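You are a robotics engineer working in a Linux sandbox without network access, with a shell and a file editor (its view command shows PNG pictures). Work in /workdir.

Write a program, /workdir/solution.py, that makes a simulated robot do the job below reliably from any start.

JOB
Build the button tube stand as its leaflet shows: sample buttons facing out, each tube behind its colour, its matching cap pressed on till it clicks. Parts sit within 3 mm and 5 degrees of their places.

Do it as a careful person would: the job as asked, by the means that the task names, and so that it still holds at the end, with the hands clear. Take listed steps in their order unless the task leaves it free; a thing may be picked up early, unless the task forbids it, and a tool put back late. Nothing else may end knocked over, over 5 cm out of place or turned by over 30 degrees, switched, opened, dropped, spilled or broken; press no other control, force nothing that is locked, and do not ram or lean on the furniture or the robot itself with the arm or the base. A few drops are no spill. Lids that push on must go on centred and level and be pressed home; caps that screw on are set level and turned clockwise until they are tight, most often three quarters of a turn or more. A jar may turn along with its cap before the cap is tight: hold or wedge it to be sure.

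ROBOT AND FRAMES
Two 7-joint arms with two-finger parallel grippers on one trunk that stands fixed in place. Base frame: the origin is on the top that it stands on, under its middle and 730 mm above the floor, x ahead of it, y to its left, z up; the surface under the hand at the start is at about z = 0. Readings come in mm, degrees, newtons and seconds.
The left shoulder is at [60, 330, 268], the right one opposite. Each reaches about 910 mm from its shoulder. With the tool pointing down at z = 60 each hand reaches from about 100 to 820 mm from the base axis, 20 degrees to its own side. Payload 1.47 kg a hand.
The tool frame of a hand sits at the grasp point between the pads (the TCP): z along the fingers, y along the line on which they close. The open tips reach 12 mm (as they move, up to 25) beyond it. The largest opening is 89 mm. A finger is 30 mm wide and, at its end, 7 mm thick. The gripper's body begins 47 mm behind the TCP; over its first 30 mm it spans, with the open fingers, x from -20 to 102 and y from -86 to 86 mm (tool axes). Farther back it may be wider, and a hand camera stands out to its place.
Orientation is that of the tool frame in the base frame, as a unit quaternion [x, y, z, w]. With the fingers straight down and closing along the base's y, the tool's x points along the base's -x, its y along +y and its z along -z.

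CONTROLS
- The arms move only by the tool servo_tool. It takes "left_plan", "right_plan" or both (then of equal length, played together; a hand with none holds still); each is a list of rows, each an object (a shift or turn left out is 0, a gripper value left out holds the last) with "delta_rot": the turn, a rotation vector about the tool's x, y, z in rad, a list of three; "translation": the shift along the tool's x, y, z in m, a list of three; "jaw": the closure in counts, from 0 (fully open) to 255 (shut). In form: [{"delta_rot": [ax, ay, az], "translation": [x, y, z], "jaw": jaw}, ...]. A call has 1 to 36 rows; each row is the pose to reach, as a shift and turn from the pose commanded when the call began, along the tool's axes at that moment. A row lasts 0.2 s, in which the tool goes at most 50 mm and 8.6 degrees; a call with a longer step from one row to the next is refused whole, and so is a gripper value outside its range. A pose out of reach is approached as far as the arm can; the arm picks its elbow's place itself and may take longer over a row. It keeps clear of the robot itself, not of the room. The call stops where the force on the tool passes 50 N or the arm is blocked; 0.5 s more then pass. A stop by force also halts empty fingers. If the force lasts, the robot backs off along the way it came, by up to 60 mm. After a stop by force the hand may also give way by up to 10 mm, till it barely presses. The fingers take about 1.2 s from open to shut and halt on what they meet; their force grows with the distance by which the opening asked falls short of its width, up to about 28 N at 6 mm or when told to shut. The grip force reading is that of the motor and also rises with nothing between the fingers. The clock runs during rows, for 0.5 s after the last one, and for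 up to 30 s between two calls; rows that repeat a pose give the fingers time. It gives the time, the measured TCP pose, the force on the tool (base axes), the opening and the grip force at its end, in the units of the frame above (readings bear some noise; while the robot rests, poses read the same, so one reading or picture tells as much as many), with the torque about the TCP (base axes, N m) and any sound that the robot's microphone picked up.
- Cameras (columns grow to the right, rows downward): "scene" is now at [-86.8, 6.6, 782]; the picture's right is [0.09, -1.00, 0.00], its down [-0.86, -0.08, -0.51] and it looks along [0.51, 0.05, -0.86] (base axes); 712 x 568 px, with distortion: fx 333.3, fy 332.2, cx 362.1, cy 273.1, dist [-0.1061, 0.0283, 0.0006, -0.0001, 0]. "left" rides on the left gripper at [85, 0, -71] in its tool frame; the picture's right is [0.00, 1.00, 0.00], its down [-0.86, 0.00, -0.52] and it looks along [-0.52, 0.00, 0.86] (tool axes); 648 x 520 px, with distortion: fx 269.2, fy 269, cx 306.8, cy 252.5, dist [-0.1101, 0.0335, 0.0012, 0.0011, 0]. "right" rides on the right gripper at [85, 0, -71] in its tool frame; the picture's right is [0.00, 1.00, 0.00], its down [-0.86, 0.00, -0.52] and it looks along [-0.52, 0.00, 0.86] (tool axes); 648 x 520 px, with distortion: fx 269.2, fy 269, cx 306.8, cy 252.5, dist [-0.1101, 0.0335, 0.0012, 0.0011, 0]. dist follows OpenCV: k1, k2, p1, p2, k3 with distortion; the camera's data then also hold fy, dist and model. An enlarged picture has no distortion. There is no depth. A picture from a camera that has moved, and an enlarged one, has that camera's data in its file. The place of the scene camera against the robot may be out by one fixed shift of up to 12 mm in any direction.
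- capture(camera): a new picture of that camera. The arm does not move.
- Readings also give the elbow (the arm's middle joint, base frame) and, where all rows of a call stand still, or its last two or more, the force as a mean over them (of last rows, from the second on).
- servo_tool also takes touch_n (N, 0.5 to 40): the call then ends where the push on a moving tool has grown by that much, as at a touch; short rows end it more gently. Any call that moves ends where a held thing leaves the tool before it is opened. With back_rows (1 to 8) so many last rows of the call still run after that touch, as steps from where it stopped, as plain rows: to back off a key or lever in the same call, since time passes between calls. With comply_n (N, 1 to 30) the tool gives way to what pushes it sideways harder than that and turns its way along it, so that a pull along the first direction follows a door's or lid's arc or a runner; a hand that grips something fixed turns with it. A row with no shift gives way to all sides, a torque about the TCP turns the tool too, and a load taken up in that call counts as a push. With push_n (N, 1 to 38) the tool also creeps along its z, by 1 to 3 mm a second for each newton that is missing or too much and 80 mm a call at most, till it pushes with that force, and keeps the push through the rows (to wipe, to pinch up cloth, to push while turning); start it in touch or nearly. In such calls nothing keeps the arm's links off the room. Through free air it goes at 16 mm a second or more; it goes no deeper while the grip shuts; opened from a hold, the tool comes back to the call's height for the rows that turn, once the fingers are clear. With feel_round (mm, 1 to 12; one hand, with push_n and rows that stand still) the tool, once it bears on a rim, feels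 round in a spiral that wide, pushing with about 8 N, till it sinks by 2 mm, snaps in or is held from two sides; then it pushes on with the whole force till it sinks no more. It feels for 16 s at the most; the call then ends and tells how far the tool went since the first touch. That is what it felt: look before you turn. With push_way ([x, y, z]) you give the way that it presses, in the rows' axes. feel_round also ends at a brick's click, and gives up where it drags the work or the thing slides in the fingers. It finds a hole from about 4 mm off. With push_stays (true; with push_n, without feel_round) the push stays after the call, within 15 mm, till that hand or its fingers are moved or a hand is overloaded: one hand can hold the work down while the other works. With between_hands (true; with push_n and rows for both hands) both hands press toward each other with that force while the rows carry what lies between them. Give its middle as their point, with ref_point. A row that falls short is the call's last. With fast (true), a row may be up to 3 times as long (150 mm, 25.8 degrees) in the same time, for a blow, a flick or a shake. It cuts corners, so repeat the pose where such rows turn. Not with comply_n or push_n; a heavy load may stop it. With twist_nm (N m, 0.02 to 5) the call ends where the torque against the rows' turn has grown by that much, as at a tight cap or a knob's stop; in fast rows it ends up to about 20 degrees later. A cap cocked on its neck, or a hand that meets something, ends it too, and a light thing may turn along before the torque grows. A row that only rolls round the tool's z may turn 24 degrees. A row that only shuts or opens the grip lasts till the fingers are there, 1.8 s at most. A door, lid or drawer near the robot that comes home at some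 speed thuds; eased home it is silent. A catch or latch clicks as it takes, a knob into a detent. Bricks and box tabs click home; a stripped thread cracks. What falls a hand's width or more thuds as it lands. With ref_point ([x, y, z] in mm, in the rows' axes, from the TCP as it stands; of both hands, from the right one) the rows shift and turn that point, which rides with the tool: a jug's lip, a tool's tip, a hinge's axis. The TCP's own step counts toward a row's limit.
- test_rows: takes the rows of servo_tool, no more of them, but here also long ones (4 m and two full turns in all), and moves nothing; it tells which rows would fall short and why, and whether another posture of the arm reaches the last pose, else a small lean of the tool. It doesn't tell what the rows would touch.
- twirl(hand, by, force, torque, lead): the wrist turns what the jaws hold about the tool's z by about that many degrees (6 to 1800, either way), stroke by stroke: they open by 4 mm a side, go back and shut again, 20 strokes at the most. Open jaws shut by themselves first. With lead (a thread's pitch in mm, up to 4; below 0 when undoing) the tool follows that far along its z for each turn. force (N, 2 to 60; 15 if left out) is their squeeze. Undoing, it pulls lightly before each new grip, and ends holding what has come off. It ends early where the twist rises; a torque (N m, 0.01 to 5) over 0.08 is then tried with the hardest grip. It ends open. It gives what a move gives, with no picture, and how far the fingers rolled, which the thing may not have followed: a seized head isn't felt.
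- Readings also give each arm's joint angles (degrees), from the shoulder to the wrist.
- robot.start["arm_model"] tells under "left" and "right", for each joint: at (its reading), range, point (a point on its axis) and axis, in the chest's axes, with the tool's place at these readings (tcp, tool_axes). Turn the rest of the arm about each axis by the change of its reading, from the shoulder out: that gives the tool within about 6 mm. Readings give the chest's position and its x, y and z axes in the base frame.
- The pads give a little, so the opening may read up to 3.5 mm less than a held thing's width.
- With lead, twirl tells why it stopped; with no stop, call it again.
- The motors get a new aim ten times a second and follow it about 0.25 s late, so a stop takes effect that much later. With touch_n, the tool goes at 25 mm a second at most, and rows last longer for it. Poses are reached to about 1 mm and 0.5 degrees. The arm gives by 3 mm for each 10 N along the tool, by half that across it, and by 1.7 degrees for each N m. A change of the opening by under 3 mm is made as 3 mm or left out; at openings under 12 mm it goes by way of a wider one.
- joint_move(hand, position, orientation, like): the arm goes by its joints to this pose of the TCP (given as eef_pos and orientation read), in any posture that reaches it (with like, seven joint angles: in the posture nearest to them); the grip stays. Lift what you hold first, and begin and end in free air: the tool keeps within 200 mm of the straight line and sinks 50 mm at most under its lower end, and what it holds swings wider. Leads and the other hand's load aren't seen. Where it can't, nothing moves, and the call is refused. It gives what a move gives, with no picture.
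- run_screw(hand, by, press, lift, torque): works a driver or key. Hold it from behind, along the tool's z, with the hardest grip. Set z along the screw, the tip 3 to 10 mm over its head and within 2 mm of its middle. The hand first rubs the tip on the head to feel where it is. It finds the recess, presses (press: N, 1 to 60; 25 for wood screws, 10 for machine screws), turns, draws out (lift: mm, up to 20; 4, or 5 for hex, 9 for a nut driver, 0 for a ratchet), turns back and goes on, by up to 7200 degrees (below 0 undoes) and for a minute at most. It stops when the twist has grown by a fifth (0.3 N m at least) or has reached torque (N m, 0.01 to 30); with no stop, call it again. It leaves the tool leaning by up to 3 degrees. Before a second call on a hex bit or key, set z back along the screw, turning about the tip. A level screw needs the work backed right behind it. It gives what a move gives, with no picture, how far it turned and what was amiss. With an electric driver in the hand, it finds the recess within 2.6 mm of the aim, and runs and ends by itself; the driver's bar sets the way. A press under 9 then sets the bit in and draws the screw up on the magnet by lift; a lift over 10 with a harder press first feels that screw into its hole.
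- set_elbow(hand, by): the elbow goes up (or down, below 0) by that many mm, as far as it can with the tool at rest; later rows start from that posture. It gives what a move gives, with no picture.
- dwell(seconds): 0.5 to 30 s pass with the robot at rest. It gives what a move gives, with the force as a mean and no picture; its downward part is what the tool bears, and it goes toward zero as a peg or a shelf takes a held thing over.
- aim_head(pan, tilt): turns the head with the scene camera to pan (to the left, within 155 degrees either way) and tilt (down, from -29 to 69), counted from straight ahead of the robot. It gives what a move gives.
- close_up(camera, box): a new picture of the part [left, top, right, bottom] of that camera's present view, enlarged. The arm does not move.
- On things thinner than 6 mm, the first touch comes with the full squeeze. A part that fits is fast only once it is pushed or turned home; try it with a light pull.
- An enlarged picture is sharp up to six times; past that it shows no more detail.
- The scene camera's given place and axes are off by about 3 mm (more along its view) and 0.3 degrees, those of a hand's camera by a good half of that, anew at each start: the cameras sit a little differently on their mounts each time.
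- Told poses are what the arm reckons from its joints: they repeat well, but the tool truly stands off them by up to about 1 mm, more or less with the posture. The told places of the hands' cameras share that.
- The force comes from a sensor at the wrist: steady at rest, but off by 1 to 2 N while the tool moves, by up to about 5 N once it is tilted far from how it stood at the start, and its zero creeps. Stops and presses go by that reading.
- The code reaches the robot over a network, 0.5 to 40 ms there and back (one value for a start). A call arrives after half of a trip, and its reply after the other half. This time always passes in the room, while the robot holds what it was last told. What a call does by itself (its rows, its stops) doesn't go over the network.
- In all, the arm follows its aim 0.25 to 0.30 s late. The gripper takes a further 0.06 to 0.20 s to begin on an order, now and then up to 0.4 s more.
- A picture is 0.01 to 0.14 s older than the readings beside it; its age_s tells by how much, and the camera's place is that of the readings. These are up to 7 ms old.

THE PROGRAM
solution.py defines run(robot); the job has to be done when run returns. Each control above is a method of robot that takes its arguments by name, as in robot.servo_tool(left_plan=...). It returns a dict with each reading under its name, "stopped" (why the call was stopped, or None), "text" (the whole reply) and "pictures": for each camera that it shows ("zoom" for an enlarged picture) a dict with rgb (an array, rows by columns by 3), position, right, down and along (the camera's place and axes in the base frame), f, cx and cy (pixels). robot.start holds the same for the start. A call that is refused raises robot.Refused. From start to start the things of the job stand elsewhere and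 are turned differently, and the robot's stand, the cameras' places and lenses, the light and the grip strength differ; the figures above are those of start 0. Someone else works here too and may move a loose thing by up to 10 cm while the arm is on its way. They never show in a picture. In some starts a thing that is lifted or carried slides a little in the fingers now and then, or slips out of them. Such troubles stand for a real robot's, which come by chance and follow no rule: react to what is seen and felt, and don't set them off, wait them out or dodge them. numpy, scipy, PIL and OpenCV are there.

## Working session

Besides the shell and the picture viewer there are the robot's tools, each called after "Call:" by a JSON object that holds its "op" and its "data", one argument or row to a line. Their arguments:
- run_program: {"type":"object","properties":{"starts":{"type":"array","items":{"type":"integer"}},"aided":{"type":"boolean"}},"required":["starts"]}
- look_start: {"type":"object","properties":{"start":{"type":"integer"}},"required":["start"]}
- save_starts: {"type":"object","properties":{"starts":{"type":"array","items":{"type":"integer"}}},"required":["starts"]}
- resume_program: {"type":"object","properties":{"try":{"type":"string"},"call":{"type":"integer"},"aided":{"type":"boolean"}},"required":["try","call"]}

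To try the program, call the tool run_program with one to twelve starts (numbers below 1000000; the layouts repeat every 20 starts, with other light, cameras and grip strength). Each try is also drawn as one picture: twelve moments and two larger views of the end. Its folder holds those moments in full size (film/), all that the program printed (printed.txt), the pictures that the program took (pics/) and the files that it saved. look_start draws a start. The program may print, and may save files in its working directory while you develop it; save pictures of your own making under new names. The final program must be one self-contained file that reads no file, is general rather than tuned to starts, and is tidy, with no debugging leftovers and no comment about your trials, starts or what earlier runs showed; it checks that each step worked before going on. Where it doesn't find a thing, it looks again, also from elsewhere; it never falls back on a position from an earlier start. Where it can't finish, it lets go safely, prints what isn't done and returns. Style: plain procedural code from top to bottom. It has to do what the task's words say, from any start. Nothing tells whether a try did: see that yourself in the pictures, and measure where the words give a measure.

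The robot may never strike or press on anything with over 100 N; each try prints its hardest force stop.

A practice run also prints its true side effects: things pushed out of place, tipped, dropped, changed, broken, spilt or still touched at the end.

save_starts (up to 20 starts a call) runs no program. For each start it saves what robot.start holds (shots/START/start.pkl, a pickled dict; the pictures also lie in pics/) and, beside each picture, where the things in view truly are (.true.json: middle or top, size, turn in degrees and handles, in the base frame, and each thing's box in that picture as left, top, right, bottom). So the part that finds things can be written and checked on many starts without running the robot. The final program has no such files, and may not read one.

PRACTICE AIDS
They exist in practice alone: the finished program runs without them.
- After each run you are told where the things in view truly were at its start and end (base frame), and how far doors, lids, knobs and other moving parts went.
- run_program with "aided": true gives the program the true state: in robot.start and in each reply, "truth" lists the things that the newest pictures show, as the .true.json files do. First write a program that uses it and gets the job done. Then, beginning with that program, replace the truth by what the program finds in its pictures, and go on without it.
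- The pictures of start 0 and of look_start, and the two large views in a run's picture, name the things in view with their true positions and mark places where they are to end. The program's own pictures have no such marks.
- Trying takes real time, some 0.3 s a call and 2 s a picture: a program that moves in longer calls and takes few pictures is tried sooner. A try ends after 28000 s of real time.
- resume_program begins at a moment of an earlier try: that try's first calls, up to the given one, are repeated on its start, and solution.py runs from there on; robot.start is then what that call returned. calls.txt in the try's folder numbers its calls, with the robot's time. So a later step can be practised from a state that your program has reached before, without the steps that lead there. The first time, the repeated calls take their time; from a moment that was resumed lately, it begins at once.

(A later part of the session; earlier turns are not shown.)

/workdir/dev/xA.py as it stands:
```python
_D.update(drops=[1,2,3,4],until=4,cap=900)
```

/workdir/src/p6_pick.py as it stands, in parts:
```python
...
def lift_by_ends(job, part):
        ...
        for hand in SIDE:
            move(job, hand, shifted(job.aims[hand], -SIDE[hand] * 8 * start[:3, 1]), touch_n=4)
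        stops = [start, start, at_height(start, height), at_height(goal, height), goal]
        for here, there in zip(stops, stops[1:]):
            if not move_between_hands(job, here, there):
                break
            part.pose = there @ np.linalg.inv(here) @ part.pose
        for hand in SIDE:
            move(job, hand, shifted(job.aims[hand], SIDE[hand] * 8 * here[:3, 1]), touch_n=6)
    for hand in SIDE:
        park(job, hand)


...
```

```bash
cd /workdir && cut -c1-190 runs/024_start34/log.txt | grep -v 'pic ' | head -120
```

```text
  1 r 178.3 joint at [439.5  26.2 219.3] hd 270.1 ln 0.3 F [-0.2, 0.2, 0.2] w 88.4 J [ 41  10   2 106  -1  64 -46]   
  2 r 179.1 servo at [440.2  25.2 219.6] hd 269.8 ln 0.0 F [-0.5, 0.0, 0.3] w 88.4 J [ 41  10   2 106   0  64 -47]   
  4 r 182.2 servo at [474.6  -9.8 219.7] hd 180.1 ln 0.3 F [-0.6, 0.0, 0.1] w 88.4 J [ 42  11  -5 105   1  64  37]   
  6 r 185.2 servo at [439.4 -45.1 220.7] hd 90.0 ln 0.3 F [0.3, 0.1, 0.2] w 88.4 J [ 45   1  -8 117   0  62 127]   
  8 r 190.9 joint at [ 299.6 -450.1  329.9] hd 269.7 ln 0.3 F [0.1, 0.1, -0.3] w 88.4 J [ -27  -41    0  135    0   86 -117]   
   search sample strip merit 0.54 (array([476.6 ,  -0.33,  13.  ]), array([-0.27, 90.  ,  0.  ])) err [ 2.6  -0.33 -0.  ] yaw 0.00 tilt 90.0/119
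   !! relocate sample strip True
   PRINT True
== sample strip
   grip None
  10 l 200.5 joint at [476.2 161.3 204.5] hd 0.3 ln 0.4 F [-0.2, 0.2, 0.0] w 14.7 J [  19   -2    3  123    0   59 -158]   
  11 l 201.5 servo at [476.4 162.1 155.6] hd 0.2 ln 0.0 F [-0.2, 0.6, 0.4] w 0.0 J [  19    1    3  128    0   51 -158]   
  12 l 206.9 servo at [475.9 162.8  34.8] hd 0.2 ln 0.0 F [-0.5, 0.9, 0.7] w 0.0 J [  21   16    1  133    0   31 -158] {'touch_n': 5}  
  13 r 209.4 joint at [ 477.5 -164.2  205.1] hd 0.2 ln 0.1 F [-0.3, -0.2, -0.2] w 88.4 J [  20   -2    2  124    0   59 -159]   
  14 r 212.0 servo at [ 477.3 -163.3  154.8] hd 0.1 ln 0.2 F [-0.3, -0.1, -0.1] w 0.0 J [  20    1    2  128    0   50 -158]   
  15 r 217.4 servo at [ 477.5 -163.6   35.1] hd 0.1 ln 0.2 F [-0.3, 0.0, 0.1] w 0.0 J [  19   16    2  133   -2   31 -157] {'touch_n': 5}  
  16 l 218.3 servo at [475.5 154.7  34.7] hd 0.2 ln 0.1 F [-0.4, 0.7, 0.7] w 0.0 J [  22   16    1  133   -1   31 -156] {'touch_n': 4}  
  17 r 219.2 servo at [ 477.3 -155.    35.2] hd 0.1 ln 0.2 F [-0.1, -0.4, 0.2] w 0.0 J [  20   16    3  132   -2   31 -156] {'touch_n': 4}  
  18 l 220.8 servo at [476.7 145.8  34.8] hd 0.5 ln 0.6 F [-2.3, 11.8, 3.2] w 0.0 J [  23   17    1  132   -2   32 -154] {'push_n': 10}  
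  18 r 220.8 servo at [ 478.  -146.4   35.2] hd 0.0 ln 0.4 F [-1.6, -11.4, 2.7] w 0.0 J [  21   17    3  131   -2   32 -155] {'push_n': 10}  
  19 l 224.2 servo at [475.7 146.1 142. ] hd 0.5 ln 0.5 F [-0.5, 9.4, -0.1] w 0.0 J [  22    4    2  128   -1   49 -155] {'push_n': 10}  
  19 r 224.2 servo at [ 477.4 -145.8  142.3] hd 0.1 ln 0.4 F [-0.2, -9.1, -0.4] w 0.0 J [  20    4    4  127   -1   49 -156] {'push_n': 10}  
  20 l 227.8 servo at [353.7 146.7 141.5] hd 0.3 ln 0.6 F [-0.2, 11.7, -0.1] w 0.0 J [  26  -16    6  149    2   48 -149] {'push_n': 10}  
  20 r 227.8 servo at [ 354.  -145.3  141.3] hd 0.3 ln 0.5 F [0.4, -11.4, -0.1] w 0.0 J [  24  -16    9  149    3   48 -150] {'push_n': 10}  
  21 l 230.8 servo at [354.1 146.6  50.4] hd 0.3 ln 0.5 F [-1.3, 11.6, 2.9] w 0.0 J [  25   -2    7  154    0   29 -147] {'push_n': 10}  
  21 r 230.8 servo at [ 354.3 -145.7   50.9] hd 0.0 ln 0.4 F [-1.1, -11.8, 4.2] w 0.0 J [  23   -2    9  154    0   28 -148] {'push_n': 10}  
  22 l 231.7 servo at [354.1 151.   49.8] hd 0.2 ln 0.2 F [-0.1, 2.4, 0.2] w 0.0 J [  25   -2    6  154    0   28 -149] {'touch_n': 6}  
  23 r 232.6 servo at [ 355.4 -149.    50.4] hd 0.2 ln 0.3 F [0.1, 0.0, 0.2] w 0.0 J [  23   -2    9  154    1   28 -150] {'touch_n': 6}  
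  24 l 234.6 servo at [354.2 150.9 206.4] hd 0.2 ln 0.1 F [-0.3, 0.3, 0.4] w 0.0 J [  26  -23    5  143    2   60 -150]   
  25 l 236.5 joint at [300.3 450.1 330.5] hd 90.1 ln 0.2 F [-0.2, -0.2, 0.4] w 0.0 J [ -27  -41    0  135    0   86 -117]   
  26 r 238.5 servo at [ 355.3 -149.1  205.6] hd 0.2 ln 0.3 F [0.1, -0.1, 0.0] w 0.0 J [  24  -23    7  143    3   59 -152]   
  27 r 240.4 joint at [ 299.9 -450.3  329.9] hd 269.9 ln 0.0 F [-0.2, -0.1, -0.2] w 0.0 J [ -27  -41    0  135    0   86 -117]   
   !! lift_by_ends
   !! take sample strip False
  28 r 244.6 joint at [280.5   1.2 219.4] hd 179.9 ln 0.1 F [-0.2, -0.3, -0.1] w 0.0 J [ 54 -13   2 132   1  61  56]   
  29 r 247.6 servo at [280.9   1.2 219.9] hd 179.8 ln 0.2 F [-0.1, -0.3, -0.1] w 88.4 J [ 54 -13   2 132   1  61  56]   
   track holed plate sup 0.85 moved [-0.1   0.12  0.  ] err [-0.68  0.13  0.  ] yaw 0.03 tilt 0.0/0
  31 r 252.0 joint at [ 300.  -450.6  330.5] hd 270.0 ln 0.0 F [0.4, -0.1, 0.1] w 88.4 J [ -27  -41    0  135    0   86 -117]   
  32 l 254.5 joint at [355.  -35.  220.1] hd 89.9 ln 0.2 F [-0.7, 0.4, 0.2] w 0.0 J [ 44   0   8 118   0  62 -39]   
  33 l 257.5 servo at [355.1 -34.8 219.9] hd 90.0 ln 0.2 F [-0.5, 0.4, 0.3] w 88.4 J [ 44   0   8 118   0  62 -39]   
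  35 l 260.5 servo at [390.4   1.  219.9] hd 180.0 ln 0.2 F [-0.5, 1.0, 0.2] w 88.4 J [ 39   0   6 118   0  62  45]   
  37 l 263.6 servo at [354.9  34.8 219.6] hd 270.1 ln 0.3 F [-0.7, 0.5, -0.4] w 88.4 J [ 35 -10  10 129   2  60 134]   
  39 l 269.4 joint at [300.1 450.1 330. ] hd 90.2 ln 0.1 F [-0.6, 0.1, 0.2] w 88.4 J [ -27  -42    0  135    0   86 -117]   
   search sample strip merit 0.75 (array([350.57,   3.51,  22.76]), array([178.71,  89.23, 178.57])) err [ 0.6  -0.49 -1.24] yaw -1.43 tilt 90.8/90
   !! relocate sample strip True
   !! found_in_seat sample strip False
   grip (False, np.float64(58.0), np.float64(7.2), np.float64(10.4))
  41 l 280.9 joint at [351.3 -70.8 205.1] hd 90.0 ln 0.8 F [-0.5, 0.5, 0.3] w 88.4 J [ 52   6   2 113   0  61 -36]   
  42 l 282.7 servo at [351.  -71.  155.5] hd 90.0 ln 0.8 F [-0.6, 0.6, 0.2] w 58.3 J [ 52  10   2 117   0  54 -36]   
  43 l 286.3 servo at [351.4 -72.   78.5] hd 90.0 ln 0.8 F [-0.2, 0.6, 0.6] w 58.3 J [ 51  18   3 121  -1  42 -36] {'touch_n': 6}  
   track sample strip sup 0.55 moved [-0.4   0.32 -0.02] err [ 0.2  -0.17 -1.25] yaw -4.33 tilt 90.8/90
  45 l 287.4 servo at [350.6 -72.   78.5] hd 90.0 ln 0.8 F [-0.5, 0.7, 0.5] w 58.3 J [ 51  17   3 121  -1  42 -36]   
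  46 l 289.4 servo at [350.3 -71.4  42.4] hd 89.5 ln 0.8 F [-0.5, 0.2, 0.4] w 58.3 J [ 51  22   3 122  -1  36 -36] {'touch_n': 6}  
  47 l 291.4 servo at [350.2 -71.3  42.7] hd 89.5 ln 0.9 F [-0.2, 0.1, 0.4] w 44.0 J [ 51  22   3 122  -1  36 -36]   
   by_top False
  48 l 293.7 servo at [350.4 -70.8 280.6] hd 89.5 ln 0.9 F [-0.4, 0.5, -0.2] w 44.0 J [ 49   4   5 104   0  73 -37]   
  49 l 294.5 servo at [339.6 -74.3 280.1] hd 89.5 ln 0.8 F [-0.6, 0.3, -0.3] w 44.0 J [ 49   3   6 105   0  72 -36]   
  50 l 297.5 joint at [264.5  14.2 274. ] hd 0.1 ln 45.1 F [-0.2, 0.5, 0.1] w 44.0 J [  68  -46  -21  161   27   30 -151]   
   hold sample strip [-74.93  -0.01  19.71] err [-0.65 -1.59 -0.73] yaw -0.37 tilt 44.9/44
  52 r 301.0 joint at [ 339.5 -130.9  324.3] hd 179.7 ln 44.7 F [-0.1, -0.6, 0.1] w 88.4 J [ 36 -43 -20 147  33  61   6]   
  53 r 302.9 servo at [338.9 -40.6 303.5] hd 179.5 ln 44.8 F [-0.2, -0.2, 0.4] w 30.4 J [ 44 -33 -12 147  43  48   8]   
  54 r 303.7 servo at [339.9 -40.8 303.6] hd 179.5 ln 44.8 F [-0.3, -0.5, 0.2] w 30.4 J [ 44 -33 -12 147  43  48   8]   
  55 r 305.7 servo at [339.9 -16.6 278.8] hd 179.6 ln 44.8 F [-0.1, -0.7, 0.2] w 30.4 J [ 47 -29 -11 148  48  42   5] {'touch_n': 6}  
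  56 r 307.1 servo at [339.7 -16.2 278.9] hd 179.4 ln 44.9 F [-0.9, 1.9, 1.9] w 10.3 J [ 47 -28 -11 148  48  42   5]   
  57 l 308.3 servo at [264.9  13.3 274.4] hd 359.9 ln 45.0 F [-0.5, 0.6, 0.5] w 58.1 J [  68  -46  -21  161   27   30 -151]   
  58 l 309.5 servo at [264.6  46.3 305.6] hd 359.9 ln 45.0 F [-0.5, 0.3, 0.7] w 58.1 J [  62  -54  -20  160   22   40 -148]   
  59 l 310.7 servo at [265.  135.9 326.4] hd 0.2 ln 45.2 F [-0.8, 0.8, 0.4] w 58.1 J [  50  -68  -26  159   14   60 -151]   
  60 l 312.9 joint at [300.3 450.3 330.3] hd 90.0 ln 0.0 F [-0.4, 0.6, 0.7] w 58.1 J [ -27  -41    0  135    0   86 -117]   
   !! hand_over True
   by_top True
  61 r 313.7 servo at [339.7 -16.4 279.4] hd 179.4 ln 44.8 F [-0.2, -0.5, 0.2] w 10.3 J [ 47 -29 -10 148  48  42   5]   
  62 r 314.5 servo at [339.7 -16.4 279.4] hd 179.4 ln 44.8 F [-0.3, -0.2, 0.2] w 10.3 J [ 47 -29 -11 148  48  42   5]   
  63 r 316.5 joint at [337.7   0.4 285.3] hd 270.2 ln 0.3 F [-0.4, -0.2, -0.4] w 10.3 J [ 49  -9   1 117   0  72 -40]   
  64 r 318.5 servo at [337.1   0.5 155.3] hd 270.0 ln 0.1 F [-0.3, -0.3, -0.6] w 10.3 J [ 48  -2   2 132   0  50 -40]   
  65 r 320.2 servo at [181.9   0.1 155.5] hd 270.0 ln 0.2 F [-0.4, -0.7, 0.0] w 10.3 J [ 57 -18  13 147   5  50 -24]   
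   hold sample strip [ 0.1   2.15 25.16] err [ 0.12 -0.82 -0.66] yaw -0.06 tilt 0.4/0
   track holed plate sup 0.95 moved [-0.23 -0.88 -0.  ] err [-0.91 -0.75  0.  ] yaw -0.05 tilt 0.0/0
  67 r 321.4 servo at [204.4   0.2 155.6] hd 270.0 ln 0.2 F [-0.3, 0.0, -0.7] w 10.3 J [ 55 -16  11 146   4  50 -26]   
  68 r 323.8 servo at [194.5   0.7 111.4] hd 270.0 ln 0.2 F [0.1, -0.3, -0.2] w 10.3 J [ 55 -11  13 150   4  41 -25] {'touch_n': 4}  
  69 r 325.9 servo at [194.1   0.7  80.3] hd 270.0 ln 0.3 F [-0.6, 0.3, 1.4] w 10.3 J [ 55  -6  14 151   2  34 -24] {'touch_n': 4} stopped in row 2 (right hand): the force on the tool change
  70 r 326.9 servo at [196.9  -1.6  93.6] hd 270.8 ln 12.6 F [-0.1, 0.0, -0.7] w 10.3 J [ 53  -8  20 151 -16  38  -5]   
  71 r 327.8 servo at [196.6  -1.4  87.3] hd 270.9 ln 12.6 F [-0.2, 0.2, 0.3] w 10.3 J [ 53  -7  20 151 -17  37  -4] {'touch_n': 8}  
  72 r 328.6 servo at [192.8  -1.8  85.7] hd 270.4 ln 12.7 F [1.1, -0.7, -0.4] w 10.3 J [ 53  -7  20 151 -17  37  -3] {'touch_n': 8}  
  73 r 329.8 servo at [202.6  -0.7  81.6] hd 270.3 ln 3.6 F [0.0, -0.2, -0.6] w 10.3 J [ 53  -4  15 148  -1  39 -22] {'touch_n': 8}  
  74 r 330.7 servo at [204.    5.8  81.3] hd 270.2 ln 4.4 F [-0.7, -3.1, 0.1] w 10.3 J [ 53  -2  15 146  -2  40 -21] {'touch_n': 8}  
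  75 r 331.8 servo at [203.7   4.5  68.8] hd 269.9 ln 0.6 F [-0.5, -1.3, -0.4] w 10.3 J [ 52  -3  15 150   1  32 -23] {'touch_n': 8}  
  76 r 332.9 servo at [203.6   4.7  66.1] hd 270.0 ln 0.5 F [-0.6, -0.6, 0.3] w 10.3 J [ 52  -2  15 150   0  32 -23] {'touch_n': 5} stopped in row 1 (right hand): the force on the tool chang
  77 r 334.1 servo at [203.6   4.8  66.2] hd 270.0 ln 0.5 F [-0.8, 0.0, 0.2] w 14.3 J [ 52  -2  15 150   0  32 -23]   
  78 r 335.3 servo at [203.5   4.6 111.2] hd 270.0 ln 0.3 F [-0.2, -0.4, -0.4] w 14.3 J [ 53 -10  14 148   4  41 -26]   
   track holed plate sup 0.91 moved [0.53 4.37 0.  ] err [-0.38 -0.38  0.  ] yaw -0.05 tilt 0.0/0
   check sample strip True err [ 0.62 -0.34  0.  ] yaw -0.05 tilt 0.0/0
   PRINT True
  80 r 337.0 servo at [203.8   3.9 204.8] hd 269.9 ln 0.3 F [-0.1, -0.1, 0.1] w 14.3 J [ 53 -20  13 140   5  59 -28]   
  81 r 339.5 joint at [ 300.1 -450.4  330.1] hd 270.2 ln 0.3 F [-0.2, -0.2, -0.2] w 14.3 J [ -27  -42    0  135    0   86 -117]   
```

```bash
cd /workdir && sed -i 's/shifted(job.aims\[hand\], SIDE\[hand\] \* 8 \* here\[:3, 1\]), touch_n=6)/shifted(job.aims[hand], SIDE[hand] * 16 * here[:3, 1]), touch_n=6)/' src/p6_pick.py && echo "_D.update(drops=[1,2,3,4,4],until=4,cap=1300,range=(1,12))" > dev/xA.py && ./mk.sh dev/drop.py dev/xA.py
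```

```text
(no output)
```

Call:
{"op": "run_program", "data": {
  "starts": [20,21,22,23,24,25,26,27],
  "aided": true
}}

```text
start 20: the program ran to its end; ended at 1302 s after 549 calls; force stops 1, the hardest at 50 N; side effects: none; picture: runs/025_start20/film.png
truly, at the start (base frame, mm): holed plate middle [355.0, 0.0, 26.0], turned -90.0 degrees; sample strip middle [438.0, 0.0, 31.0], turned -90.0 degrees; end piece middle [220.0, 245.0, 45.0], turned -90.0 degrees; end piece middle [220.0, -245.0, 45.0], turned -90.0 degrees; orange button tube middle [365.0, 295.0, 54.0], turned -90.0 degrees; pink button tube middle [300.0, 225.0, 54.0], turned -90.0 degrees; purple button tube middle [430.0, 295.0, 54.0], turned -90.0 degrees; blue button tube middle [300.0, 365.0, 54.0], turned -90.0 degrees; teal button tube middle [365.0, 365.0, 54.0], turned -90.0 degrees; white button tube middle [300.0, 295.0, 54.0], turned -90.0 degrees; black button tube middle [365.0, 225.0, 54.0], turned -90.0 degrees; orange tube cap middle [300.0, -295.0, 19.0], turned -90.0 degrees; pink tube cap middle [384.0, -365.0, 19.0], turned 150.0 degrees; purple tube cap middle [365.0, -225.0, 19.0], turned -90.0 degrees; blue tube cap middle [433.0, -277.0, 19.0], turned 91.0 degrees; teal tube cap middle [300.0, -225.0, 19.0], turned -90.0 degrees
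truly, at the end (base frame, mm): holed plate middle [331.0, 0.0, 26.0], turned -90.0 degrees; sample strip middle [352.0, 7.0, 36.0], turned -90.0 degrees; end piece middle [252.0, 153.0, 56.0], turned -90.0 degrees; end piece middle [140.0, -213.0, 31.0], turned -90.0 degrees; orange button tube middle [365.0, 295.0, 54.0], turned -90.0 degrees; pink button tube middle [300.0, 225.0, 54.0], turned -90.0 degrees; purple button tube middle [430.0, 295.0, 54.0], turned -90.0 degrees; blue button tube middle [300.0, 365.0, 54.0], turned -90.0 degrees; teal button tube middle [365.0, 365.0, 54.0], turned -90.0 degrees; white button tube middle [300.0, 295.0, 54.0], turned -90.0 degrees; black button tube middle [365.0, 225.0, 54.0], turned -90.0 degrees; orange tube cap middle [300.0, -295.0, 19.0], turned -90.0 degrees; pink tube cap middle [384.0, -365.0, 19.0], turned 150.0 degrees; purple tube cap middle [365.0, -225.0, 19.0], turned -90.0 degrees; blue tube cap middle [433.0, -277.0, 19.0], turned 91.0 degrees; teal tube cap middle [300.0, -225.0, 19.0], turned -90.0 degrees
FAILED end piece
FAILED holed plate
CRASH on.py", line 1385, in command
    if job.now['clock']>_D.get('cap',1300): raise SystemError('time cap')
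                                            ^^^^^^^^^^^^^^^^^^^^^^^^^^^^^
SystemError: time cap

start 21: the program ran to its end; ended at 1228 s after 569 calls; force stops 0; side effects: none; picture: runs/025_start21/film.png
truly, at the start (base frame, mm): holed plate middle [405.0, 50.0, 26.0], turned -90.0 degrees; sample strip middle [488.0, 50.0, 31.0], turned -90.0 degrees; end piece middle [270.0, 295.0, 45.0], turned -90.0 degrees; end piece middle [270.0, -195.0, 45.0], turned -90.0 degrees; orange button tube middle [415.0, 345.0, 54.0], turned -90.0 degrees; pink button tube middle [350.0, 275.0, 54.0], turned -90.0 degrees; purple button tube middle [480.0, 345.0, 54.0], turned -90.0 degrees; blue button tube middle [350.0, 415.0, 54.0], turned -90.0 degrees; teal button tube middle [415.0, 415.0, 54.0], turned -90.0 degrees; white button tube middle [350.0, 345.0, 54.0], turned -90.0 degrees; black button tube middle [415.0, 275.0, 54.0], turned -90.0 degrees; orange tube cap middle [350.0, -245.0, 19.0], turned -90.0 degrees; pink tube cap middle [415.0, -315.0, 19.0], turned -90.0 degrees; purple tube cap middle [398.0, -168.0, 19.0], turned -81.0 degrees; blue tube cap middle [480.0, -245.0, 19.0], turned -90.0 degrees; teal tube cap middle [350.0, -175.0, 19.0], turned -90.0 degrees
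truly, at the end (base frame, mm): holed plate middle [304.0, 50.0, 65.0], turned -89.0 degrees; sample strip middle [488.0, 49.0, 31.0], turned -90.0 degrees; end piece middle [302.0, 203.0, 56.0], turned -89.0 degrees; end piece middle [271.0, -80.0, 39.0], turned -49.0 degrees; orange button tube middle [415.0, 345.0, 54.0], turned -90.0 degrees; pink button tube middle [350.0, 275.0, 54.0], turned -90.0 degrees; purple button tube middle [480.0, 345.0, 54.0], turned -90.0 degrees; blue button tube middle [350.0, 415.0, 54.0], turned -90.0 degrees; teal button tube middle [415.0, 415.0, 54.0], turned -90.0 degrees; white button tube middle [350.0, 345.0, 54.0], turned -90.0 degrees; black button tube middle [415.0, 275.0, 54.0], turned -90.0 degrees; orange tube cap middle [350.0, -245.0, 19.0], turned -90.0 degrees; pink tube cap middle [415.0, -315.0, 19.0], turned -90.0 degrees; purple tube cap middle [398.0, -168.0, 19.0], turned -81.0 degrees; blue tube cap middle [480.0, -245.0, 19.0], turned -90.0 degrees; teal tube cap middle [350.0, -175.0, 19.0], turned -90.0 degrees
FAILED end piece
FAILED holed plate
FAILED sample strip

start 22: the program ran to its end; ended at 1262 s after 542 calls; force stops 0; side effects: none; picture: runs/025_start22/film.png
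truly, at the start (base frame, mm): holed plate middle [355.0, 0.0, 26.0], turned -90.0 degrees; sample strip middle [438.0, 0.0, 31.0], turned -90.0 degrees; end piece middle [220.0, 245.0, 45.0], turned -90.0 degrees; end piece middle [220.0, -245.0, 45.0], turned -90.0 degrees; orange button tube middle [365.0, 295.0, 54.0], turned -90.0 degrees; pink button tube middle [300.0, 225.0, 54.0], turned -90.0 degrees; purple button tube middle [430.0, 295.0, 54.0], turned -90.0 degrees; blue button tube middle [300.0, 365.0, 54.0], turned -90.0 degrees; teal button tube middle [365.0, 365.0, 54.0], turned -90.0 degrees; white button tube middle [300.0, 295.0, 54.0], turned -90.0 degrees; black button tube middle [365.0, 225.0, 54.0], turned -90.0 degrees; orange tube cap middle [319.0, -309.0, 19.0], turned 88.0 degrees; pink tube cap middle [365.0, -365.0, 19.0], turned -90.0 degrees; purple tube cap middle [365.0, -225.0, 19.0], turned -90.0 degrees; blue tube cap middle [441.0, -290.0, 19.0], turned 115.0 degrees; teal tube cap middle [300.0, -225.0, 19.0], turned -90.0 degrees
truly, at the end (base frame, mm): holed plate middle [325.0, -5.0, 26.0], turned -88.0 degrees; sample strip middle [203.0, -4.0, 41.0], turned -90.0 degrees; end piece middle [251.0, 149.0, 56.0], turned 90.0 degrees; end piece middle [283.0, -200.0, 27.0], turned -90.0 degrees; orange button tube middle [365.0, 295.0, 54.0], turned -90.0 degrees; pink button tube middle [298.0, 227.0, 54.0], turned -88.0 degrees; purple button tube middle [430.0, 295.0, 54.0], turned -90.0 degrees; blue button tube middle [300.0, 365.0, 54.0], turned -90.0 degrees; teal button tube middle [365.0, 365.0, 54.0], turned -90.0 degrees; white button tube middle [300.0, 295.0, 54.0], turned -90.0 degrees; black button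 tube middle [365.0, 225.0, 54.0], turned -90.0 degrees; orange tube cap middle [319.0, -309.0, 19.0], turned 88.0 degrees; pink tube cap middle [365.0, -365.0, 19.0], turned -90.0 degrees; purple tube cap middle [365.0, -225.0, 19.0], turned -90.0 degrees; blue tube cap middle [441.0, -290.0, 19.0], turned 115.0 degrees; teal tube cap middle [315.0, -230.0, 19.0], turned -85.0 degrees
FAILED end piece
FAILED holed plate

start 23: the program ran to its end; ended at 1075 s after 454 calls; force stops 4, the hardest at 50 N; side effects: none; picture: runs/025_start23/film.png
truly, at the start (base frame, mm): holed plate middle [355.0, 0.0, 26.0], turned -90.0 degrees; sample strip middle [438.0, 0.0, 31.0], turned -90.0 degrees; end piece middle [220.0, 245.0, 45.0], turned -90.0 degrees; end piece middle [220.0, -245.0, 45.0], turned -90.0 degrees; orange button tube middle [365.0, 295.0, 54.0], turned -90.0 degrees; pink button tube middle [300.0, 225.0, 54.0], turned -90.0 degrees; purple button tube middle [430.0, 295.0, 54.0], turned -90.0 degrees; blue button tube middle [300.0, 365.0, 54.0], turned -90.0 degrees; teal button tube middle [365.0, 365.0, 54.0], turned -90.0 degrees; white button tube middle [300.0, 295.0, 54.0], turned -90.0 degrees; black button tube middle [365.0, 225.0, 54.0], turned -90.0 degrees; orange tube cap middle [300.0, -295.0, 19.0], turned -90.0 degrees; pink tube cap middle [365.0, -365.0, 19.0], turned -90.0 degrees; purple tube cap middle [365.0, -225.0, 19.0], turned -90.0 degrees; blue tube cap middle [430.0, -295.0, 19.0], turned -90.0 degrees; teal tube cap middle [286.0, -207.0, 19.0], turned -18.0 degrees
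truly, at the end (base frame, mm): holed plate middle [328.0, -2.0, 26.0], turned -88.0 degrees; sample strip middle [204.0, -6.0, 41.0], turned -90.0 degrees; end piece middle [219.0, 194.0, 28.0], turned -90.0 degrees; end piece middle [253.0, -158.0, 56.0], turned -90.0 degrees; orange button tube middle [365.0, 295.0, 54.0], turned -90.0 degrees; pink button tube middle [301.0, 225.0, 54.0], turned -87.0 degrees; purple button tube middle [430.0, 295.0, 54.0], turned -90.0 degrees; blue button tube middle [300.0, 365.0, 54.0], turned -90.0 degrees; teal button tube middle [365.0, 365.0, 54.0], turned -90.0 degrees; white button tube middle [300.0, 295.0, 54.0], turned -90.0 degrees; black button tube middle [365.0, 225.0, 54.0], turned -90.0 degrees; orange tube cap middle [300.0, -295.0, 19.0], turned -90.0 degrees; pink tube cap middle [365.0, -365.0, 19.0], turned -90.0 degrees; purple tube cap middle [365.0, -225.0, 19.0], turned -90.0 degrees; blue tube cap middle [430.0, -295.0, 19.0], turned -90.0 degrees; teal tube cap middle [286.0, -207.0, 19.0], turned -18.0 degrees
FAILED end piece
FAILED holed plate

start 24: the program ran to its end; ended at 1197 s after 553 calls; force stops 3, the hardest at 50 N; side effects: none; picture: runs/025_start24/film.png
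truly, at the start (base frame, mm): holed plate middle [355.0, 0.0, 26.0], turned -90.0 degrees; sample strip middle [438.0, 0.0, 31.0], turned -90.0 degrees; end piece middle [220.0, 245.0, 45.0], turned -90.0 degrees; end piece middle [220.0, -245.0, 45.0], turned -90.0 degrees; orange button tube middle [365.0, 295.0, 54.0], turned -90.0 degrees; pink button tube middle [300.0, 225.0, 54.0], turned -90.0 degrees; purple button tube middle [430.0, 295.0, 54.0], turned -90.0 degrees; blue button tube middle [300.0, 365.0, 54.0], turned -90.0 degrees; teal button tube middle [365.0, 365.0, 54.0], turned -90.0 degrees; white button tube middle [300.0, 295.0, 54.0], turned -90.0 degrees; black button tube middle [365.0, 225.0, 54.0], turned -90.0 degrees; orange tube cap middle [300.0, -295.0, 19.0], turned -90.0 degrees; pink tube cap middle [365.0, -365.0, 19.0], turned -90.0 degrees; purple tube cap middle [365.0, -211.0, 19.0], turned 109.0 degrees; blue tube cap middle [430.0, -295.0, 19.0], turned -90.0 degrees; teal tube cap middle [300.0, -225.0, 19.0], turned -90.0 degrees
truly, at the end (base frame, mm): holed plate middle [252.0, -6.0, 60.0], turned -90.0 degrees; sample strip middle [204.0, -5.0, 41.0], turned -90.0 degrees; end piece middle [252.0, 147.0, 56.0], turned -90.0 degrees; end piece middle [208.0, -195.0, 30.0], turned -89.0 degrees; orange button tube middle [365.0, 295.0, 54.0], turned -90.0 degrees; pink button tube middle [300.0, 225.0, 54.0], turned -90.0 degrees; purple button tube middle [430.0, 295.0, 54.0], turned -90.0 degrees; blue button tube middle [300.0, 365.0, 54.0], turned -90.0 degrees; teal button tube middle [365.0, 365.0, 54.0], turned -90.0 degrees; white button tube middle [300.0, 295.0, 54.0], turned -90.0 degrees; black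 button tube middle [365.0, 225.0, 54.0], turned -90.0 degrees; orange tube cap middle [300.0, -295.0, 19.0], turned -90.0 degrees; pink tube cap middle [365.0, -365.0, 19.0], turned -90.0 degrees; purple tube cap middle [365.0, -211.0, 19.0], turned 109.0 degrees; blue tube cap middle [430.0, -295.0, 19.0], turned -90.0 degrees; teal tube cap middle [300.0, -225.0, 19.0], turned -90.0 degrees
FAILED end piece
FAILED holed plate

start 25: the program ran to its end; ended at 965 s after 425 calls; force stops 0; side effects: none; picture: runs/025_start25/film.png
truly, at the start (base frame, mm): holed plate middle [405.0, 50.0, 26.0], turned -90.0 degrees; sample strip middle [488.0, 50.0, 31.0], turned -90.0 degrees; end piece middle [270.0, 295.0, 45.0], turned -90.0 degrees; end piece middle [270.0, -195.0, 45.0], turned -90.0 degrees; orange button tube middle [415.0, 345.0, 54.0], turned -90.0 degrees; pink button tube middle [350.0, 275.0, 54.0], turned -90.0 degrees; purple button tube middle [480.0, 345.0, 54.0], turned -90.0 degrees; blue button tube middle [350.0, 415.0, 54.0], turned -90.0 degrees; teal button tube middle [415.0, 415.0, 54.0], turned -90.0 degrees; white button tube middle [350.0, 345.0, 54.0], turned -90.0 degrees; black button tube middle [415.0, 275.0, 54.0], turned -90.0 degrees; orange tube cap middle [364.0, -242.0, 19.0], turned -116.0 degrees; pink tube cap middle [415.0, -315.0, 19.0], turned -90.0 degrees; purple tube cap middle [415.0, -175.0, 19.0], turned -90.0 degrees; blue tube cap middle [470.0, -234.0, 19.0], turned 103.0 degrees; teal tube cap middle [350.0, -175.0, 19.0], turned -90.0 degrees
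truly, at the end (base frame, mm): holed plate middle [379.0, 48.0, 26.0], turned -90.0 degrees; sample strip middle [254.0, 46.0, 41.0], turned -90.0 degrees; end piece middle [302.0, 200.0, 56.0], turned -90.0 degrees; end piece middle [301.0, -106.0, 56.0], turned 90.0 degrees; orange button tube middle [415.0, 345.0, 54.0], turned -90.0 degrees; pink button tube middle [350.0, 275.0, 54.0], turned -90.0 degrees; purple button tube middle [480.0, 345.0, 54.0], turned -90.0 degrees; blue button tube middle [350.0, 415.0, 54.0], turned -90.0 degrees; teal button tube middle [415.0, 415.0, 54.0], turned -90.0 degrees; white button tube middle [350.0, 345.0, 54.0], turned -90.0 degrees; black button tube middle [415.0, 275.0, 54.0], turned -90.0 degrees; orange tube cap middle [364.0, -242.0, 19.0], turned -116.0 degrees; pink tube cap middle [415.0, -315.0, 19.0], turned -90.0 degrees; purple tube cap middle [415.0, -175.0, 19.0], turned -90.0 degrees; blue tube cap middle [470.0, -234.0, 19.0], turned 103.0 degrees; teal tube cap middle [350.0, -175.0, 19.0], turned -90.0 degrees
FAILED holed plate

start 26: the program ran to its end; ended at 824 s after 371 calls; force stops 0; side effects: none; picture: runs/025_start26/film.png
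truly, at the start (base frame, mm): holed plate middle [405.0, -200.0, 26.0], turned -90.0 degrees; sample strip middle [488.0, -200.0, 31.0], turned -90.0 degrees; end piece middle [270.0, 45.0, 45.0], turned -90.0 degrees; end piece middle [270.0, -445.0, 45.0], turned -90.0 degrees; orange button tube middle [415.0, 95.0, 54.0], turned -90.0 degrees; pink button tube middle [350.0, 25.0, 54.0], turned -90.0 degrees; purple button tube middle [480.0, 95.0, 54.0], turned -90.0 degrees; blue button tube middle [350.0, 165.0, 54.0], turned -90.0 degrees; teal button tube middle [415.0, 165.0, 54.0], turned -90.0 degrees; white button tube middle [350.0, 95.0, 54.0], turned -90.0 degrees; black button tube middle [415.0, 25.0, 54.0], turned -90.0 degrees; orange tube cap middle [350.0, -495.0, 19.0], turned -90.0 degrees; pink tube cap middle [415.0, -565.0, 19.0], turned -90.0 degrees; purple tube cap middle [415.0, -425.0, 19.0], turned -90.0 degrees; blue tube cap middle [470.0, -484.0, 19.0], turned -49.0 degrees; teal tube cap middle [350.0, -425.0, 19.0], turned -90.0 degrees
truly, at the end (base frame, mm): holed plate middle [377.0, -200.0, 26.0], turned -91.0 degrees; sample strip middle [374.0, -97.0, 36.0], turned -93.0 degrees; end piece middle [302.0, -46.0, 56.0], turned -90.0 degrees; end piece middle [302.0, -352.0, 56.0], turned -90.0 degrees; orange button tube middle [415.0, 95.0, 54.0], turned -90.0 degrees; pink button tube middle [284.0, 39.0, 35.0], turned -98.0 degrees; purple button tube middle [480.0, 95.0, 54.0], turned -90.0 degrees; blue button tube middle [350.0, 165.0, 54.0], turned -90.0 degrees; teal button tube middle [415.0, 165.0, 54.0], turned -90.0 degrees; white button tube middle [350.0, 95.0, 54.0], turned -90.0 degrees; black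 button tube middle [419.0, 25.0, 54.0], turned -91.0 degrees; orange tube cap middle [350.0, -495.0, 19.0], turned -90.0 degrees; pink tube cap middle [415.0, -565.0, 19.0], turned -90.0 degrees; purple tube cap middle [415.0, -425.0, 19.0], turned -90.0 degrees; blue tube cap middle [470.0, -484.0, 19.0], turned -49.0 degrees; teal tube cap middle [350.0, -425.0, 19.0], turned -90.0 degrees
FAILED holed plate

start 27: the program ran to its end; ended at 634 s after 289 calls; force stops 0; side effects: none; picture: runs/025_start27/film.png
truly, at the start (base frame, mm): holed plate middle [405.0, -150.0, 26.0], turned -90.0 degrees; sample strip middle [488.0, -150.0, 31.0], turned -90.0 degrees; end piece middle [270.0, 95.0, 45.0], turned -90.0 degrees; end piece middle [270.0, -395.0, 45.0], turned -90.0 degrees; orange button tube middle [415.0, 145.0, 54.0], turned -90.0 degrees; pink button tube middle [350.0, 75.0, 54.0], turned -90.0 degrees; purple button tube middle [480.0, 145.0, 54.0], turned -90.0 degrees; blue button tube middle [350.0, 215.0, 54.0], turned -90.0 degrees; teal button tube middle [402.0, 219.0, 54.0], turned 44.0 degrees; white button tube middle [350.0, 145.0, 54.0], turned -90.0 degrees; black button tube middle [415.0, 75.0, 54.0], turned -90.0 degrees; orange tube cap middle [350.0, -445.0, 19.0], turned -90.0 degrees; pink tube cap middle [415.0, -515.0, 19.0], turned -90.0 degrees; purple tube cap middle [415.0, -375.0, 19.0], turned -90.0 degrees; blue tube cap middle [480.0, -445.0, 19.0], turned -90.0 degrees; teal tube cap middle [350.0, -375.0, 19.0], turned -90.0 degrees
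truly, at the end (base frame, mm): holed plate middle [307.0, -148.0, 65.0], turned -92.0 degrees; sample strip middle [208.0, -145.0, 14.0], turned -92.0 degrees; end piece middle [274.0, -8.0, 39.0], turned -130.0 degrees; end piece middle [302.0, -302.0, 56.0], turned -90.0 degrees; orange button tube middle [415.0, 145.0, 54.0], turned -90.0 degrees; pink button tube middle [350.0, 75.0, 54.0], turned -90.0 degrees; purple button tube middle [480.0, 145.0, 54.0], turned -90.0 degrees; blue button tube middle [350.0, 215.0, 54.0], turned -90.0 degrees; teal button tube middle [402.0, 219.0, 54.0], turned 44.0 degrees; white button tube middle [350.0, 145.0, 54.0], turned -90.0 degrees; black button tube middle [415.0, 75.0, 54.0], turned -90.0 degrees; orange tube cap middle [350.0, -445.0, 19.0], turned -90.0 degrees; pink tube cap middle [415.0, -515.0, 19.0], turned -90.0 degrees; purple tube cap middle [415.0, -375.0, 19.0], turned -90.0 degrees; blue tube cap middle [480.0, -445.0, 19.0], turned -90.0 degrees; teal tube cap middle [350.0, -375.0, 19.0], turned -90.0 degrees
FAILED end piece
FAILED holed plate
```

```bash
cd /workdir; python dev/lg.py runs/025_start*
```

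```text
#### runs/025_start20
end piece: DROP x S0.53@[213,191,44] e[1,1,0] t0.0/0 OK
end piece: DROP x S0.38@[144,-213,39] e[4,0,8] t14.2/113 S0.45@[474,108,39] e[222,-45,-17] t12.1/0 S0.35@[480,-38,48] e[228,-191,-8] t8.7/0 S0.35@[146,-213,38] e[6,0,7] t13.3/113 <<REFUSd>> S0.34@[137,-207,43] e[-3,6,12] t25.8/113
holed plate: DROP x S0.70@[331,1,26] e[1,1,0] t0.0/0 S0.64@[331,0,25] e[1,0,-1] t0.6/0 PICKFAIL S0.79@[331,0,25] e[1,0,-1] t0.3/0 PICKFAIL S0.86@[330,1,26] e[0,1,0] t0.2/0 PICKFAIL S0.80@[331,0,25] e[1,0,-1] t0.3/0 LIFT S0.80@[331,0,25] e[1,0,-1] t0.4/0 LIFT S0.78@[331,0,25] e[1,0,-1] t0.3/0 LIFT S0.79@[332,0,25] e[2,0,-1] t0.4/0 LIFT S0.80@[331,0,25] e[1,0,-1] t0.3/0
sample strip: DROP x S0.35@[320,-2,28] e[5,-1,-10] t52.4/90 S0.47@[316,-1,39] e[0,0,1] t87.5/90 HO:True DROP x S0.28@[306,-5,33] e[13,-2,-5] t41.2/75 S0.12@[304,-24,31] e[8,-21,-6] t0.0/75 S0.43@[294,-3,39] e[-1,0,1] t69.4/75 S0.41@[295,-3,39] e[0,0,0] t73.3/75 <<454 lstopped in row 3 (left hand): the force on the tool passed i>> LIFT S0.45@[356,0,35] e[-2,0,-3] t75.0/90 HO:False S0.62@[368,0,34] e[0,0,0] t60.4/61 LIFT <<CRASH:>>
#### runs/025_start21
end piece: DROP x S0.33@[275,-177,39] e[4,-98,0] t14.2/90 S0.46@[524,210,44] e[254,-85,-1] t13.1/0 S0.36@[528,95,36] e[257,174,-3] t5.7/90 S0.31@[258,-177,41] e[-13,-98,2] t18.7/90 S0.33@[261,-185,44] e[-10,-106,6] t0.0/90
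end piece: DROP x S0.65@[265,243,44] e[1,0,0] t0.0/0 OK
holed plate: DROP x S0.76@[406,50,26] e[1,0,0] t0.0/0 x S0.26@[189,87,29] e[-115,37,-36] t118.1/5 S0.40@[523,70,44] e[219,20,-21] t77.5/5 S0.43@[527,65,42] e[223,15,-23] t85.2/5 PICKFAIL S0.40@[530,59,43] e[226,9,-22] t89.4/5 PICKFAIL S0.43@[527,58,43] e[223,8,-22] t85.2/5 PICKFAIL S0.47@[527,58,44] e[223,8,-21] t84.9/5 notrack:plate PICKFAIL S0.48@[527,58,44] e[223,8,-21] t84.9/5 PICKFAIL S0.43@[527,55,42] e[223,5,-23] t85.3/5 PICKFAIL S0.41@[527,69,44] e[223,19,-21] t94.7/5
sample strip: DROP DROP notrack:base x S0.51@[530,48,13] e[2,0,2] t90.0/113 LIFT S0.79@[406,56,24] e[4,-1,0] t90.1/90 HO:True notrack:base x S0.88@[491,51,39] e[1,0,8] t0.4/0 notrack:base x S0.88@[490,51,38] e[0,-1,7] t1.7/0 notrack:base x S0.81@[490,51,31] e[0,0,0] t0.4/0 notrack:base x S0.99@[491,51,32] e[1,0,1] t0.5/0 notrack:base x S1.00@[491,52,31] e[1,3,0] t0.4/0 notrack:base x S1.03@[491,49,33] e[1,0,2] t0.4/0
#### runs/025_start22
end piece: DROP x S0.52@[236,212,23] e[0,-1,0] t102.6/103 HO:True OK
end piece: DROP x S0.58@[283,-198,27] e[0,-2,0] t89.3/90 <<REFUSd>> PICKFAIL S0.74@[282,-198,27] e[-1,-2,0] t89.7/90 <<REFUSd>> PICKFAIL S0.74@[282,-198,27] e[-1,-2,0] t89.8/90 <<REFUSd>> PICKFAIL S0.75@[282,-198,27] e[-1,-2,0] t89.7/90 <<REFUSd>> PICKFAIL S0.75@[282,-198,27] e[-1,-2,0] t89.8/90 <<REFUSd>> PICKFAIL S0.74@[282,-198,27] e[-1,-2,0] t89.8/90 <<REFUSd>> PICKFAIL S0.74@[282,-198,27] e[-1,-2,0] t89.7/90 <<REFUSd>> PICKFAIL S0.74@[282,-198,27] e[-1,-2,0] t89.8/90
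holed plate: DROP x S0.69@[324,-6,26] e[-1,-1,0] t0.0/0 S0.72@[324,-6,26] e[-1,-1,0] t0.0/0 LIFT S0.86@[324,-6,26] e[-1,-1,0] t0.5/0 LIFT S0.87@[324,-6,27] e[-1,-1,1] t0.5/0 LIFT S0.86@[324,-6,26] e[-1,-1,0] t0.5/0 LIFT S0.86@[324,-6,26] e[-1,-1,0] t0.5/0 LIFT S0.86@[324,-6,26] e[-1,-1,0] t0.5/0 LIFT S0.87@[324,-6,26] e[-1,-1,0] t0.5/0 LIFT S0.83@[324,-6,26] e[-1,-1,0] t0.6/0
sample strip: DROP x S0.32@[112,20,8] e[4,-1,5] t86.1/90 S0.26@[111,20,13] e[3,-1,10] t90.0/90 S0.55@[108,20,2] e[0,-1,-1] t89.1/90 PICKFAIL S0.58@[109,20,3] e[1,-1,0] t91.0/90 HO:True DROP x S0.49@[350,3,53] e[11,1,-1] t27.8/0 S0.66@[339,0,56] e[-1,-2,3] t0.9/0 OK
#### runs/025_start23
end piece: DROP x S0.52@[219,194,28] e[0,-1,-1] t65.5/65 <<REFUSd>> PICKFAIL S0.64@[219,194,27] e[0,0,-2] t65.2/65 <<REFUSd>> PICKFAIL <<66 r stopped (right hand): the force on the tool passed its limit>> <<REFUSd>> <<71 r stopped (right hand): the arm was blocked; the commanded pos>> S0.64@[219,194,27] e[0,-1,-2] t65.2/65 <<REFUSd>> PICKFAIL <<REFUSd>> S0.63@[218,194,28] e[-1,-1,-1] t65.1/65 <<REFUSd>> PICKFAIL S0.64@[219,194,28] e[0,-1,-1] t65.1/65 <<REFUSd>> PICKFAIL <<110 rstopped (right hand): the force on the tool passed its limit>> <<REFUSd>> <<115 rstopped (right hand): the arm was blocked; the commanded pos>> S0.65@[218,194,28] e[-1,-1,-1] t65.0/65 <<REFUSd>> PICKFAIL <<126 rstopped (right hand): the force on the tool passed its limit>> <<REFUSd>> <<131 rstopped (right hand): the force on the tool passed its limit>> S0.65@[218,194,28] e[0,-1,-1] t64.9/65 <<REFUSd>> PICKFAIL <<REFUSd>> S0.66@[218,194,28] e[-1,-1,-1] t65.2/65
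end piece: DROP x S0.55@[222,-245,44] e[1,-1,0] t0.0/0 S0.57@[221,-245,44] e[0,-1,0] t0.0/0 <<REFUSd>> OK
holed plate: DROP x S0.71@[328,-2,26] e[0,0,0] t0.0/0 S0.74@[328,-2,26] e[0,0,0] t0.0/0 PICKFAIL S0.88@[328,-2,26] e[0,0,0] t0.5/0 PICKFAIL S0.87@[328,-2,26] e[0,0,0] t0.6/0 PICKFAIL S0.89@[328,-2,26] e[0,0,0] t0.6/0 LIFT S0.90@[328,-2,26] e[0,0,0] t0.5/0 LIFT S0.91@[328,-2,26] e[0,0,0] t0.6/0 LIFT S0.88@[328,-2,26] e[0,0,0] t0.6/0 LIFT S0.88@[328,-2,26] e[0,0,0] t0.6/0
sample strip: DROP DROP x S0.85@[440,0,32] e[1,0,2] t1.1/0 OK
#### runs/025_start24
end piece: DROP x S0.58@[214,191,44] e[1,1,0] t0.0/0 OK
end piece: DROP x S0.41@[206,-191,25] e[0,2,-5] t82.6/65 <<REFUSd>> PICKFAIL <<104 lstopped (left hand): the arm was blocked; the commanded pose>> <<109 lstopped (left hand): the arm was blocked (hand on something >> S0.52@[206,-191,25] e[0,2,-5] t81.9/65 <<REFUSd>> PICKFAIL <<120 lstopped (left hand): the arm was blocked; the commanded pose>> <<125 lstopped (left hand): the arm was blocked (hand on something >> S0.55@[206,-192,31] e[0,1,1] t65.1/65 <<REFUSd>> PICKFAIL <<136 lstopped (left hand): the arm was blocked (hand on something >> <<141 lstopped (left hand): the arm was blocked (hand on something >> S0.71@[206,-192,31] e[0,1,1] t65.0/65 <<REFUSd>> PICKFAIL <<153 lstopped (left hand): the arm was blocked; the commanded pose>> <<REFUSd>> <<154 rstopped in row 1 (left hand): the arm was blocked (hand on s>> <<158 lstopped (left hand): the arm was blocked (hand on something >> S0.70@[206,-192,31] e[0,1,1] t64.8/65 <<REFUSd>> PICKFAIL <<169 lstopped (left hand): the force on the tool passed its limit >> <<REFUSd>> <<174 lstopped (left hand): the arm was blocked (hand on something >> S0.71@[206,-192,31] e[0,1,1] t64.5/65 <<REFUSd>> PICKFAIL <<185 lstopped (left hand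): the force on the tool passed its limit >> <<REFUSd>> <<190 lstopped (left hand): the arm was blocked (hand on something >> S0.71@[206,-192,31] e[0,1,1] t64.8/65 <<REFUSd>> PICKFAIL <<201 lstopped (left hand): the force on the tool passed its limit >> <<REFUSd>> <<206 lstopped (left hand): the arm was blocked; the commanded pose>> S0.69@[206,-192,31] e[0,1,1] t64.7/65
holed plate: DROP x S0.71@[357,2,26] e[1,1,0] t0.0/0 x S0.26@[146,34,36] e[-106,35,-24] t75.3/7 S0.37@[472,263,36] e[220,264,-24] t101.6/7 S0.40@[479,222,35] e[227,223,-25] t90.0/7 S0.23@[162,138,30] e[-90,139,-30] t55.6/7 S0.24@[162,136,29] e[-90,137,-31] t58.8/7
sample strip: DROP x S0.77@[373,2,24] e[-1,1,0] t89.0/90 HO:True DROP x notrack:base S0.38@[240,0,21] e? tNone S0.29@[240,0,21] e? tNone S0.39@[240,1,21] e? tNone S0.25@[226,0,21] e? tNone S0.42@[240,1,21] e? tNone S0.49@[303,1,30] e[0,1,2] t32.4/35 S0.53@[302,0,29] e[0,0,1] t34.2/35 LIFT S0.75@[342,-2,25] e[-1,1,1] t88.1/90 HO:True OK
#### runs/025_start25
end piece: DROP x S0.54@[277,-143,31] e[0,0,1] t66.6/65 HO:True OK
end piece: DROP x S0.56@[270,296,44] e[0,0,0] t0.0/0 S0.60@[270,296,44] e[0,0,0] t0.0/0 RIM OK
holed plate: DROP x S0.75@[378,48,26] e[-1,0,0] t0.0/0 S0.72@[379,48,26] e[0,0,0] t0.0/0 PICKFAIL S0.89@[379,48,26] e[0,0,0] t0.7/0 PICKFAIL S0.88@[379,48,26] e[0,0,0] t0.7/0 PICKFAIL S0.88@[378,48,26] e[-1,0,0] t0.7/0 PICKFAIL S0.87@[379,48,26] e[0,0,0] t0.7/0 LIFT S0.88@[379,48,26] e[0,0,0] t0.8/0 LIFT S0.89@[379,48,26] e[0,0,0] t0.8/0 LIFT S0.89@[379,48,25] e[0,0,-1] t0.8/0
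sample strip: DROP DROP x S0.67@[466,48,13] e[8,-2,-11] t90.0/90 S0.82@[458,50,24] e[0,0,0] t89.1/90 HO:True OK
#### runs/025_start26
end piece: DROP x S0.51@[266,-409,44] e[0,2,0] t0.0/0 RIM OK
end piece: DROP x S0.50@[270,46,43] e[0,2,-2] t3.0/0 S0.52@[270,46,45] e[0,2,0] t3.1/0 OK
holed plate: DROP x S0.61@[377,-199,26] e[0,2,0] t0.0/0 S0.60@[377,-199,25] e[0,2,-1] t0.3/0 PICKFAIL S0.75@[377,-199,25] e[0,2,-1] t0.4/0 PICKFAIL S0.76@[377,-199,25] e[0,2,-1] t0.4/0 PICKFAIL S0.73@[377,-199,25] e[0,2,-1] t0.4/0 LIFT S0.76@[377,-199,25] e[0,2,-1] t0.4/0 LIFT S0.74@[377,-199,25] e[0,2,-1] t0.4/0 LIFT S0.75@[377,-199,25] e[0,2,-1] t0.3/0 LIFT S0.73@[377,-199,25] e[0,2,-1] t0.4/0
sample strip: DROP x S0.52@[388,-197,38] e[-1,2,0] t89.6/90 S0.56@[388,-197,37] e[-1,2,-1] t87.9/90 HO:True DROP OK
#### runs/025_start27
end piece: DROP x S0.30@[427,154,44] e[154,162,6] t0.0/90 S0.44@[523,2,42] e[250,10,3] t13.2/90 S0.36@[536,15,33] e[263,23,-6] t89.9/90 S0.30@[278,89,42] e[5,97,3] t6.1/90 S0.32@[441,271,32] e[168,279,-7] t88.0/90
end piece: DROP x S0.56@[263,-334,44] e[0,0,0] t0.0/0 RIM OK
holed plate: DROP x S0.83@[404,-149,26] e[0,0,0] t0.0/0 S0.75@[404,-149,26] e[0,0,0] t0.0/0 x S0.28@[194,-89,35] e[-111,60,-30] t69.5/5 S0.46@[524,-192,35] e[219,-43,-30] t77.8/5 S0.37@[531,-203,50] e[226,-54,-15] t79.6/5 S0.28@[190,104,29] e[-115,253,-36] t111.0/5 S0.37@[203,74,35] e[-102,223,-30] t94.8/5
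sample strip: DROP OK
```

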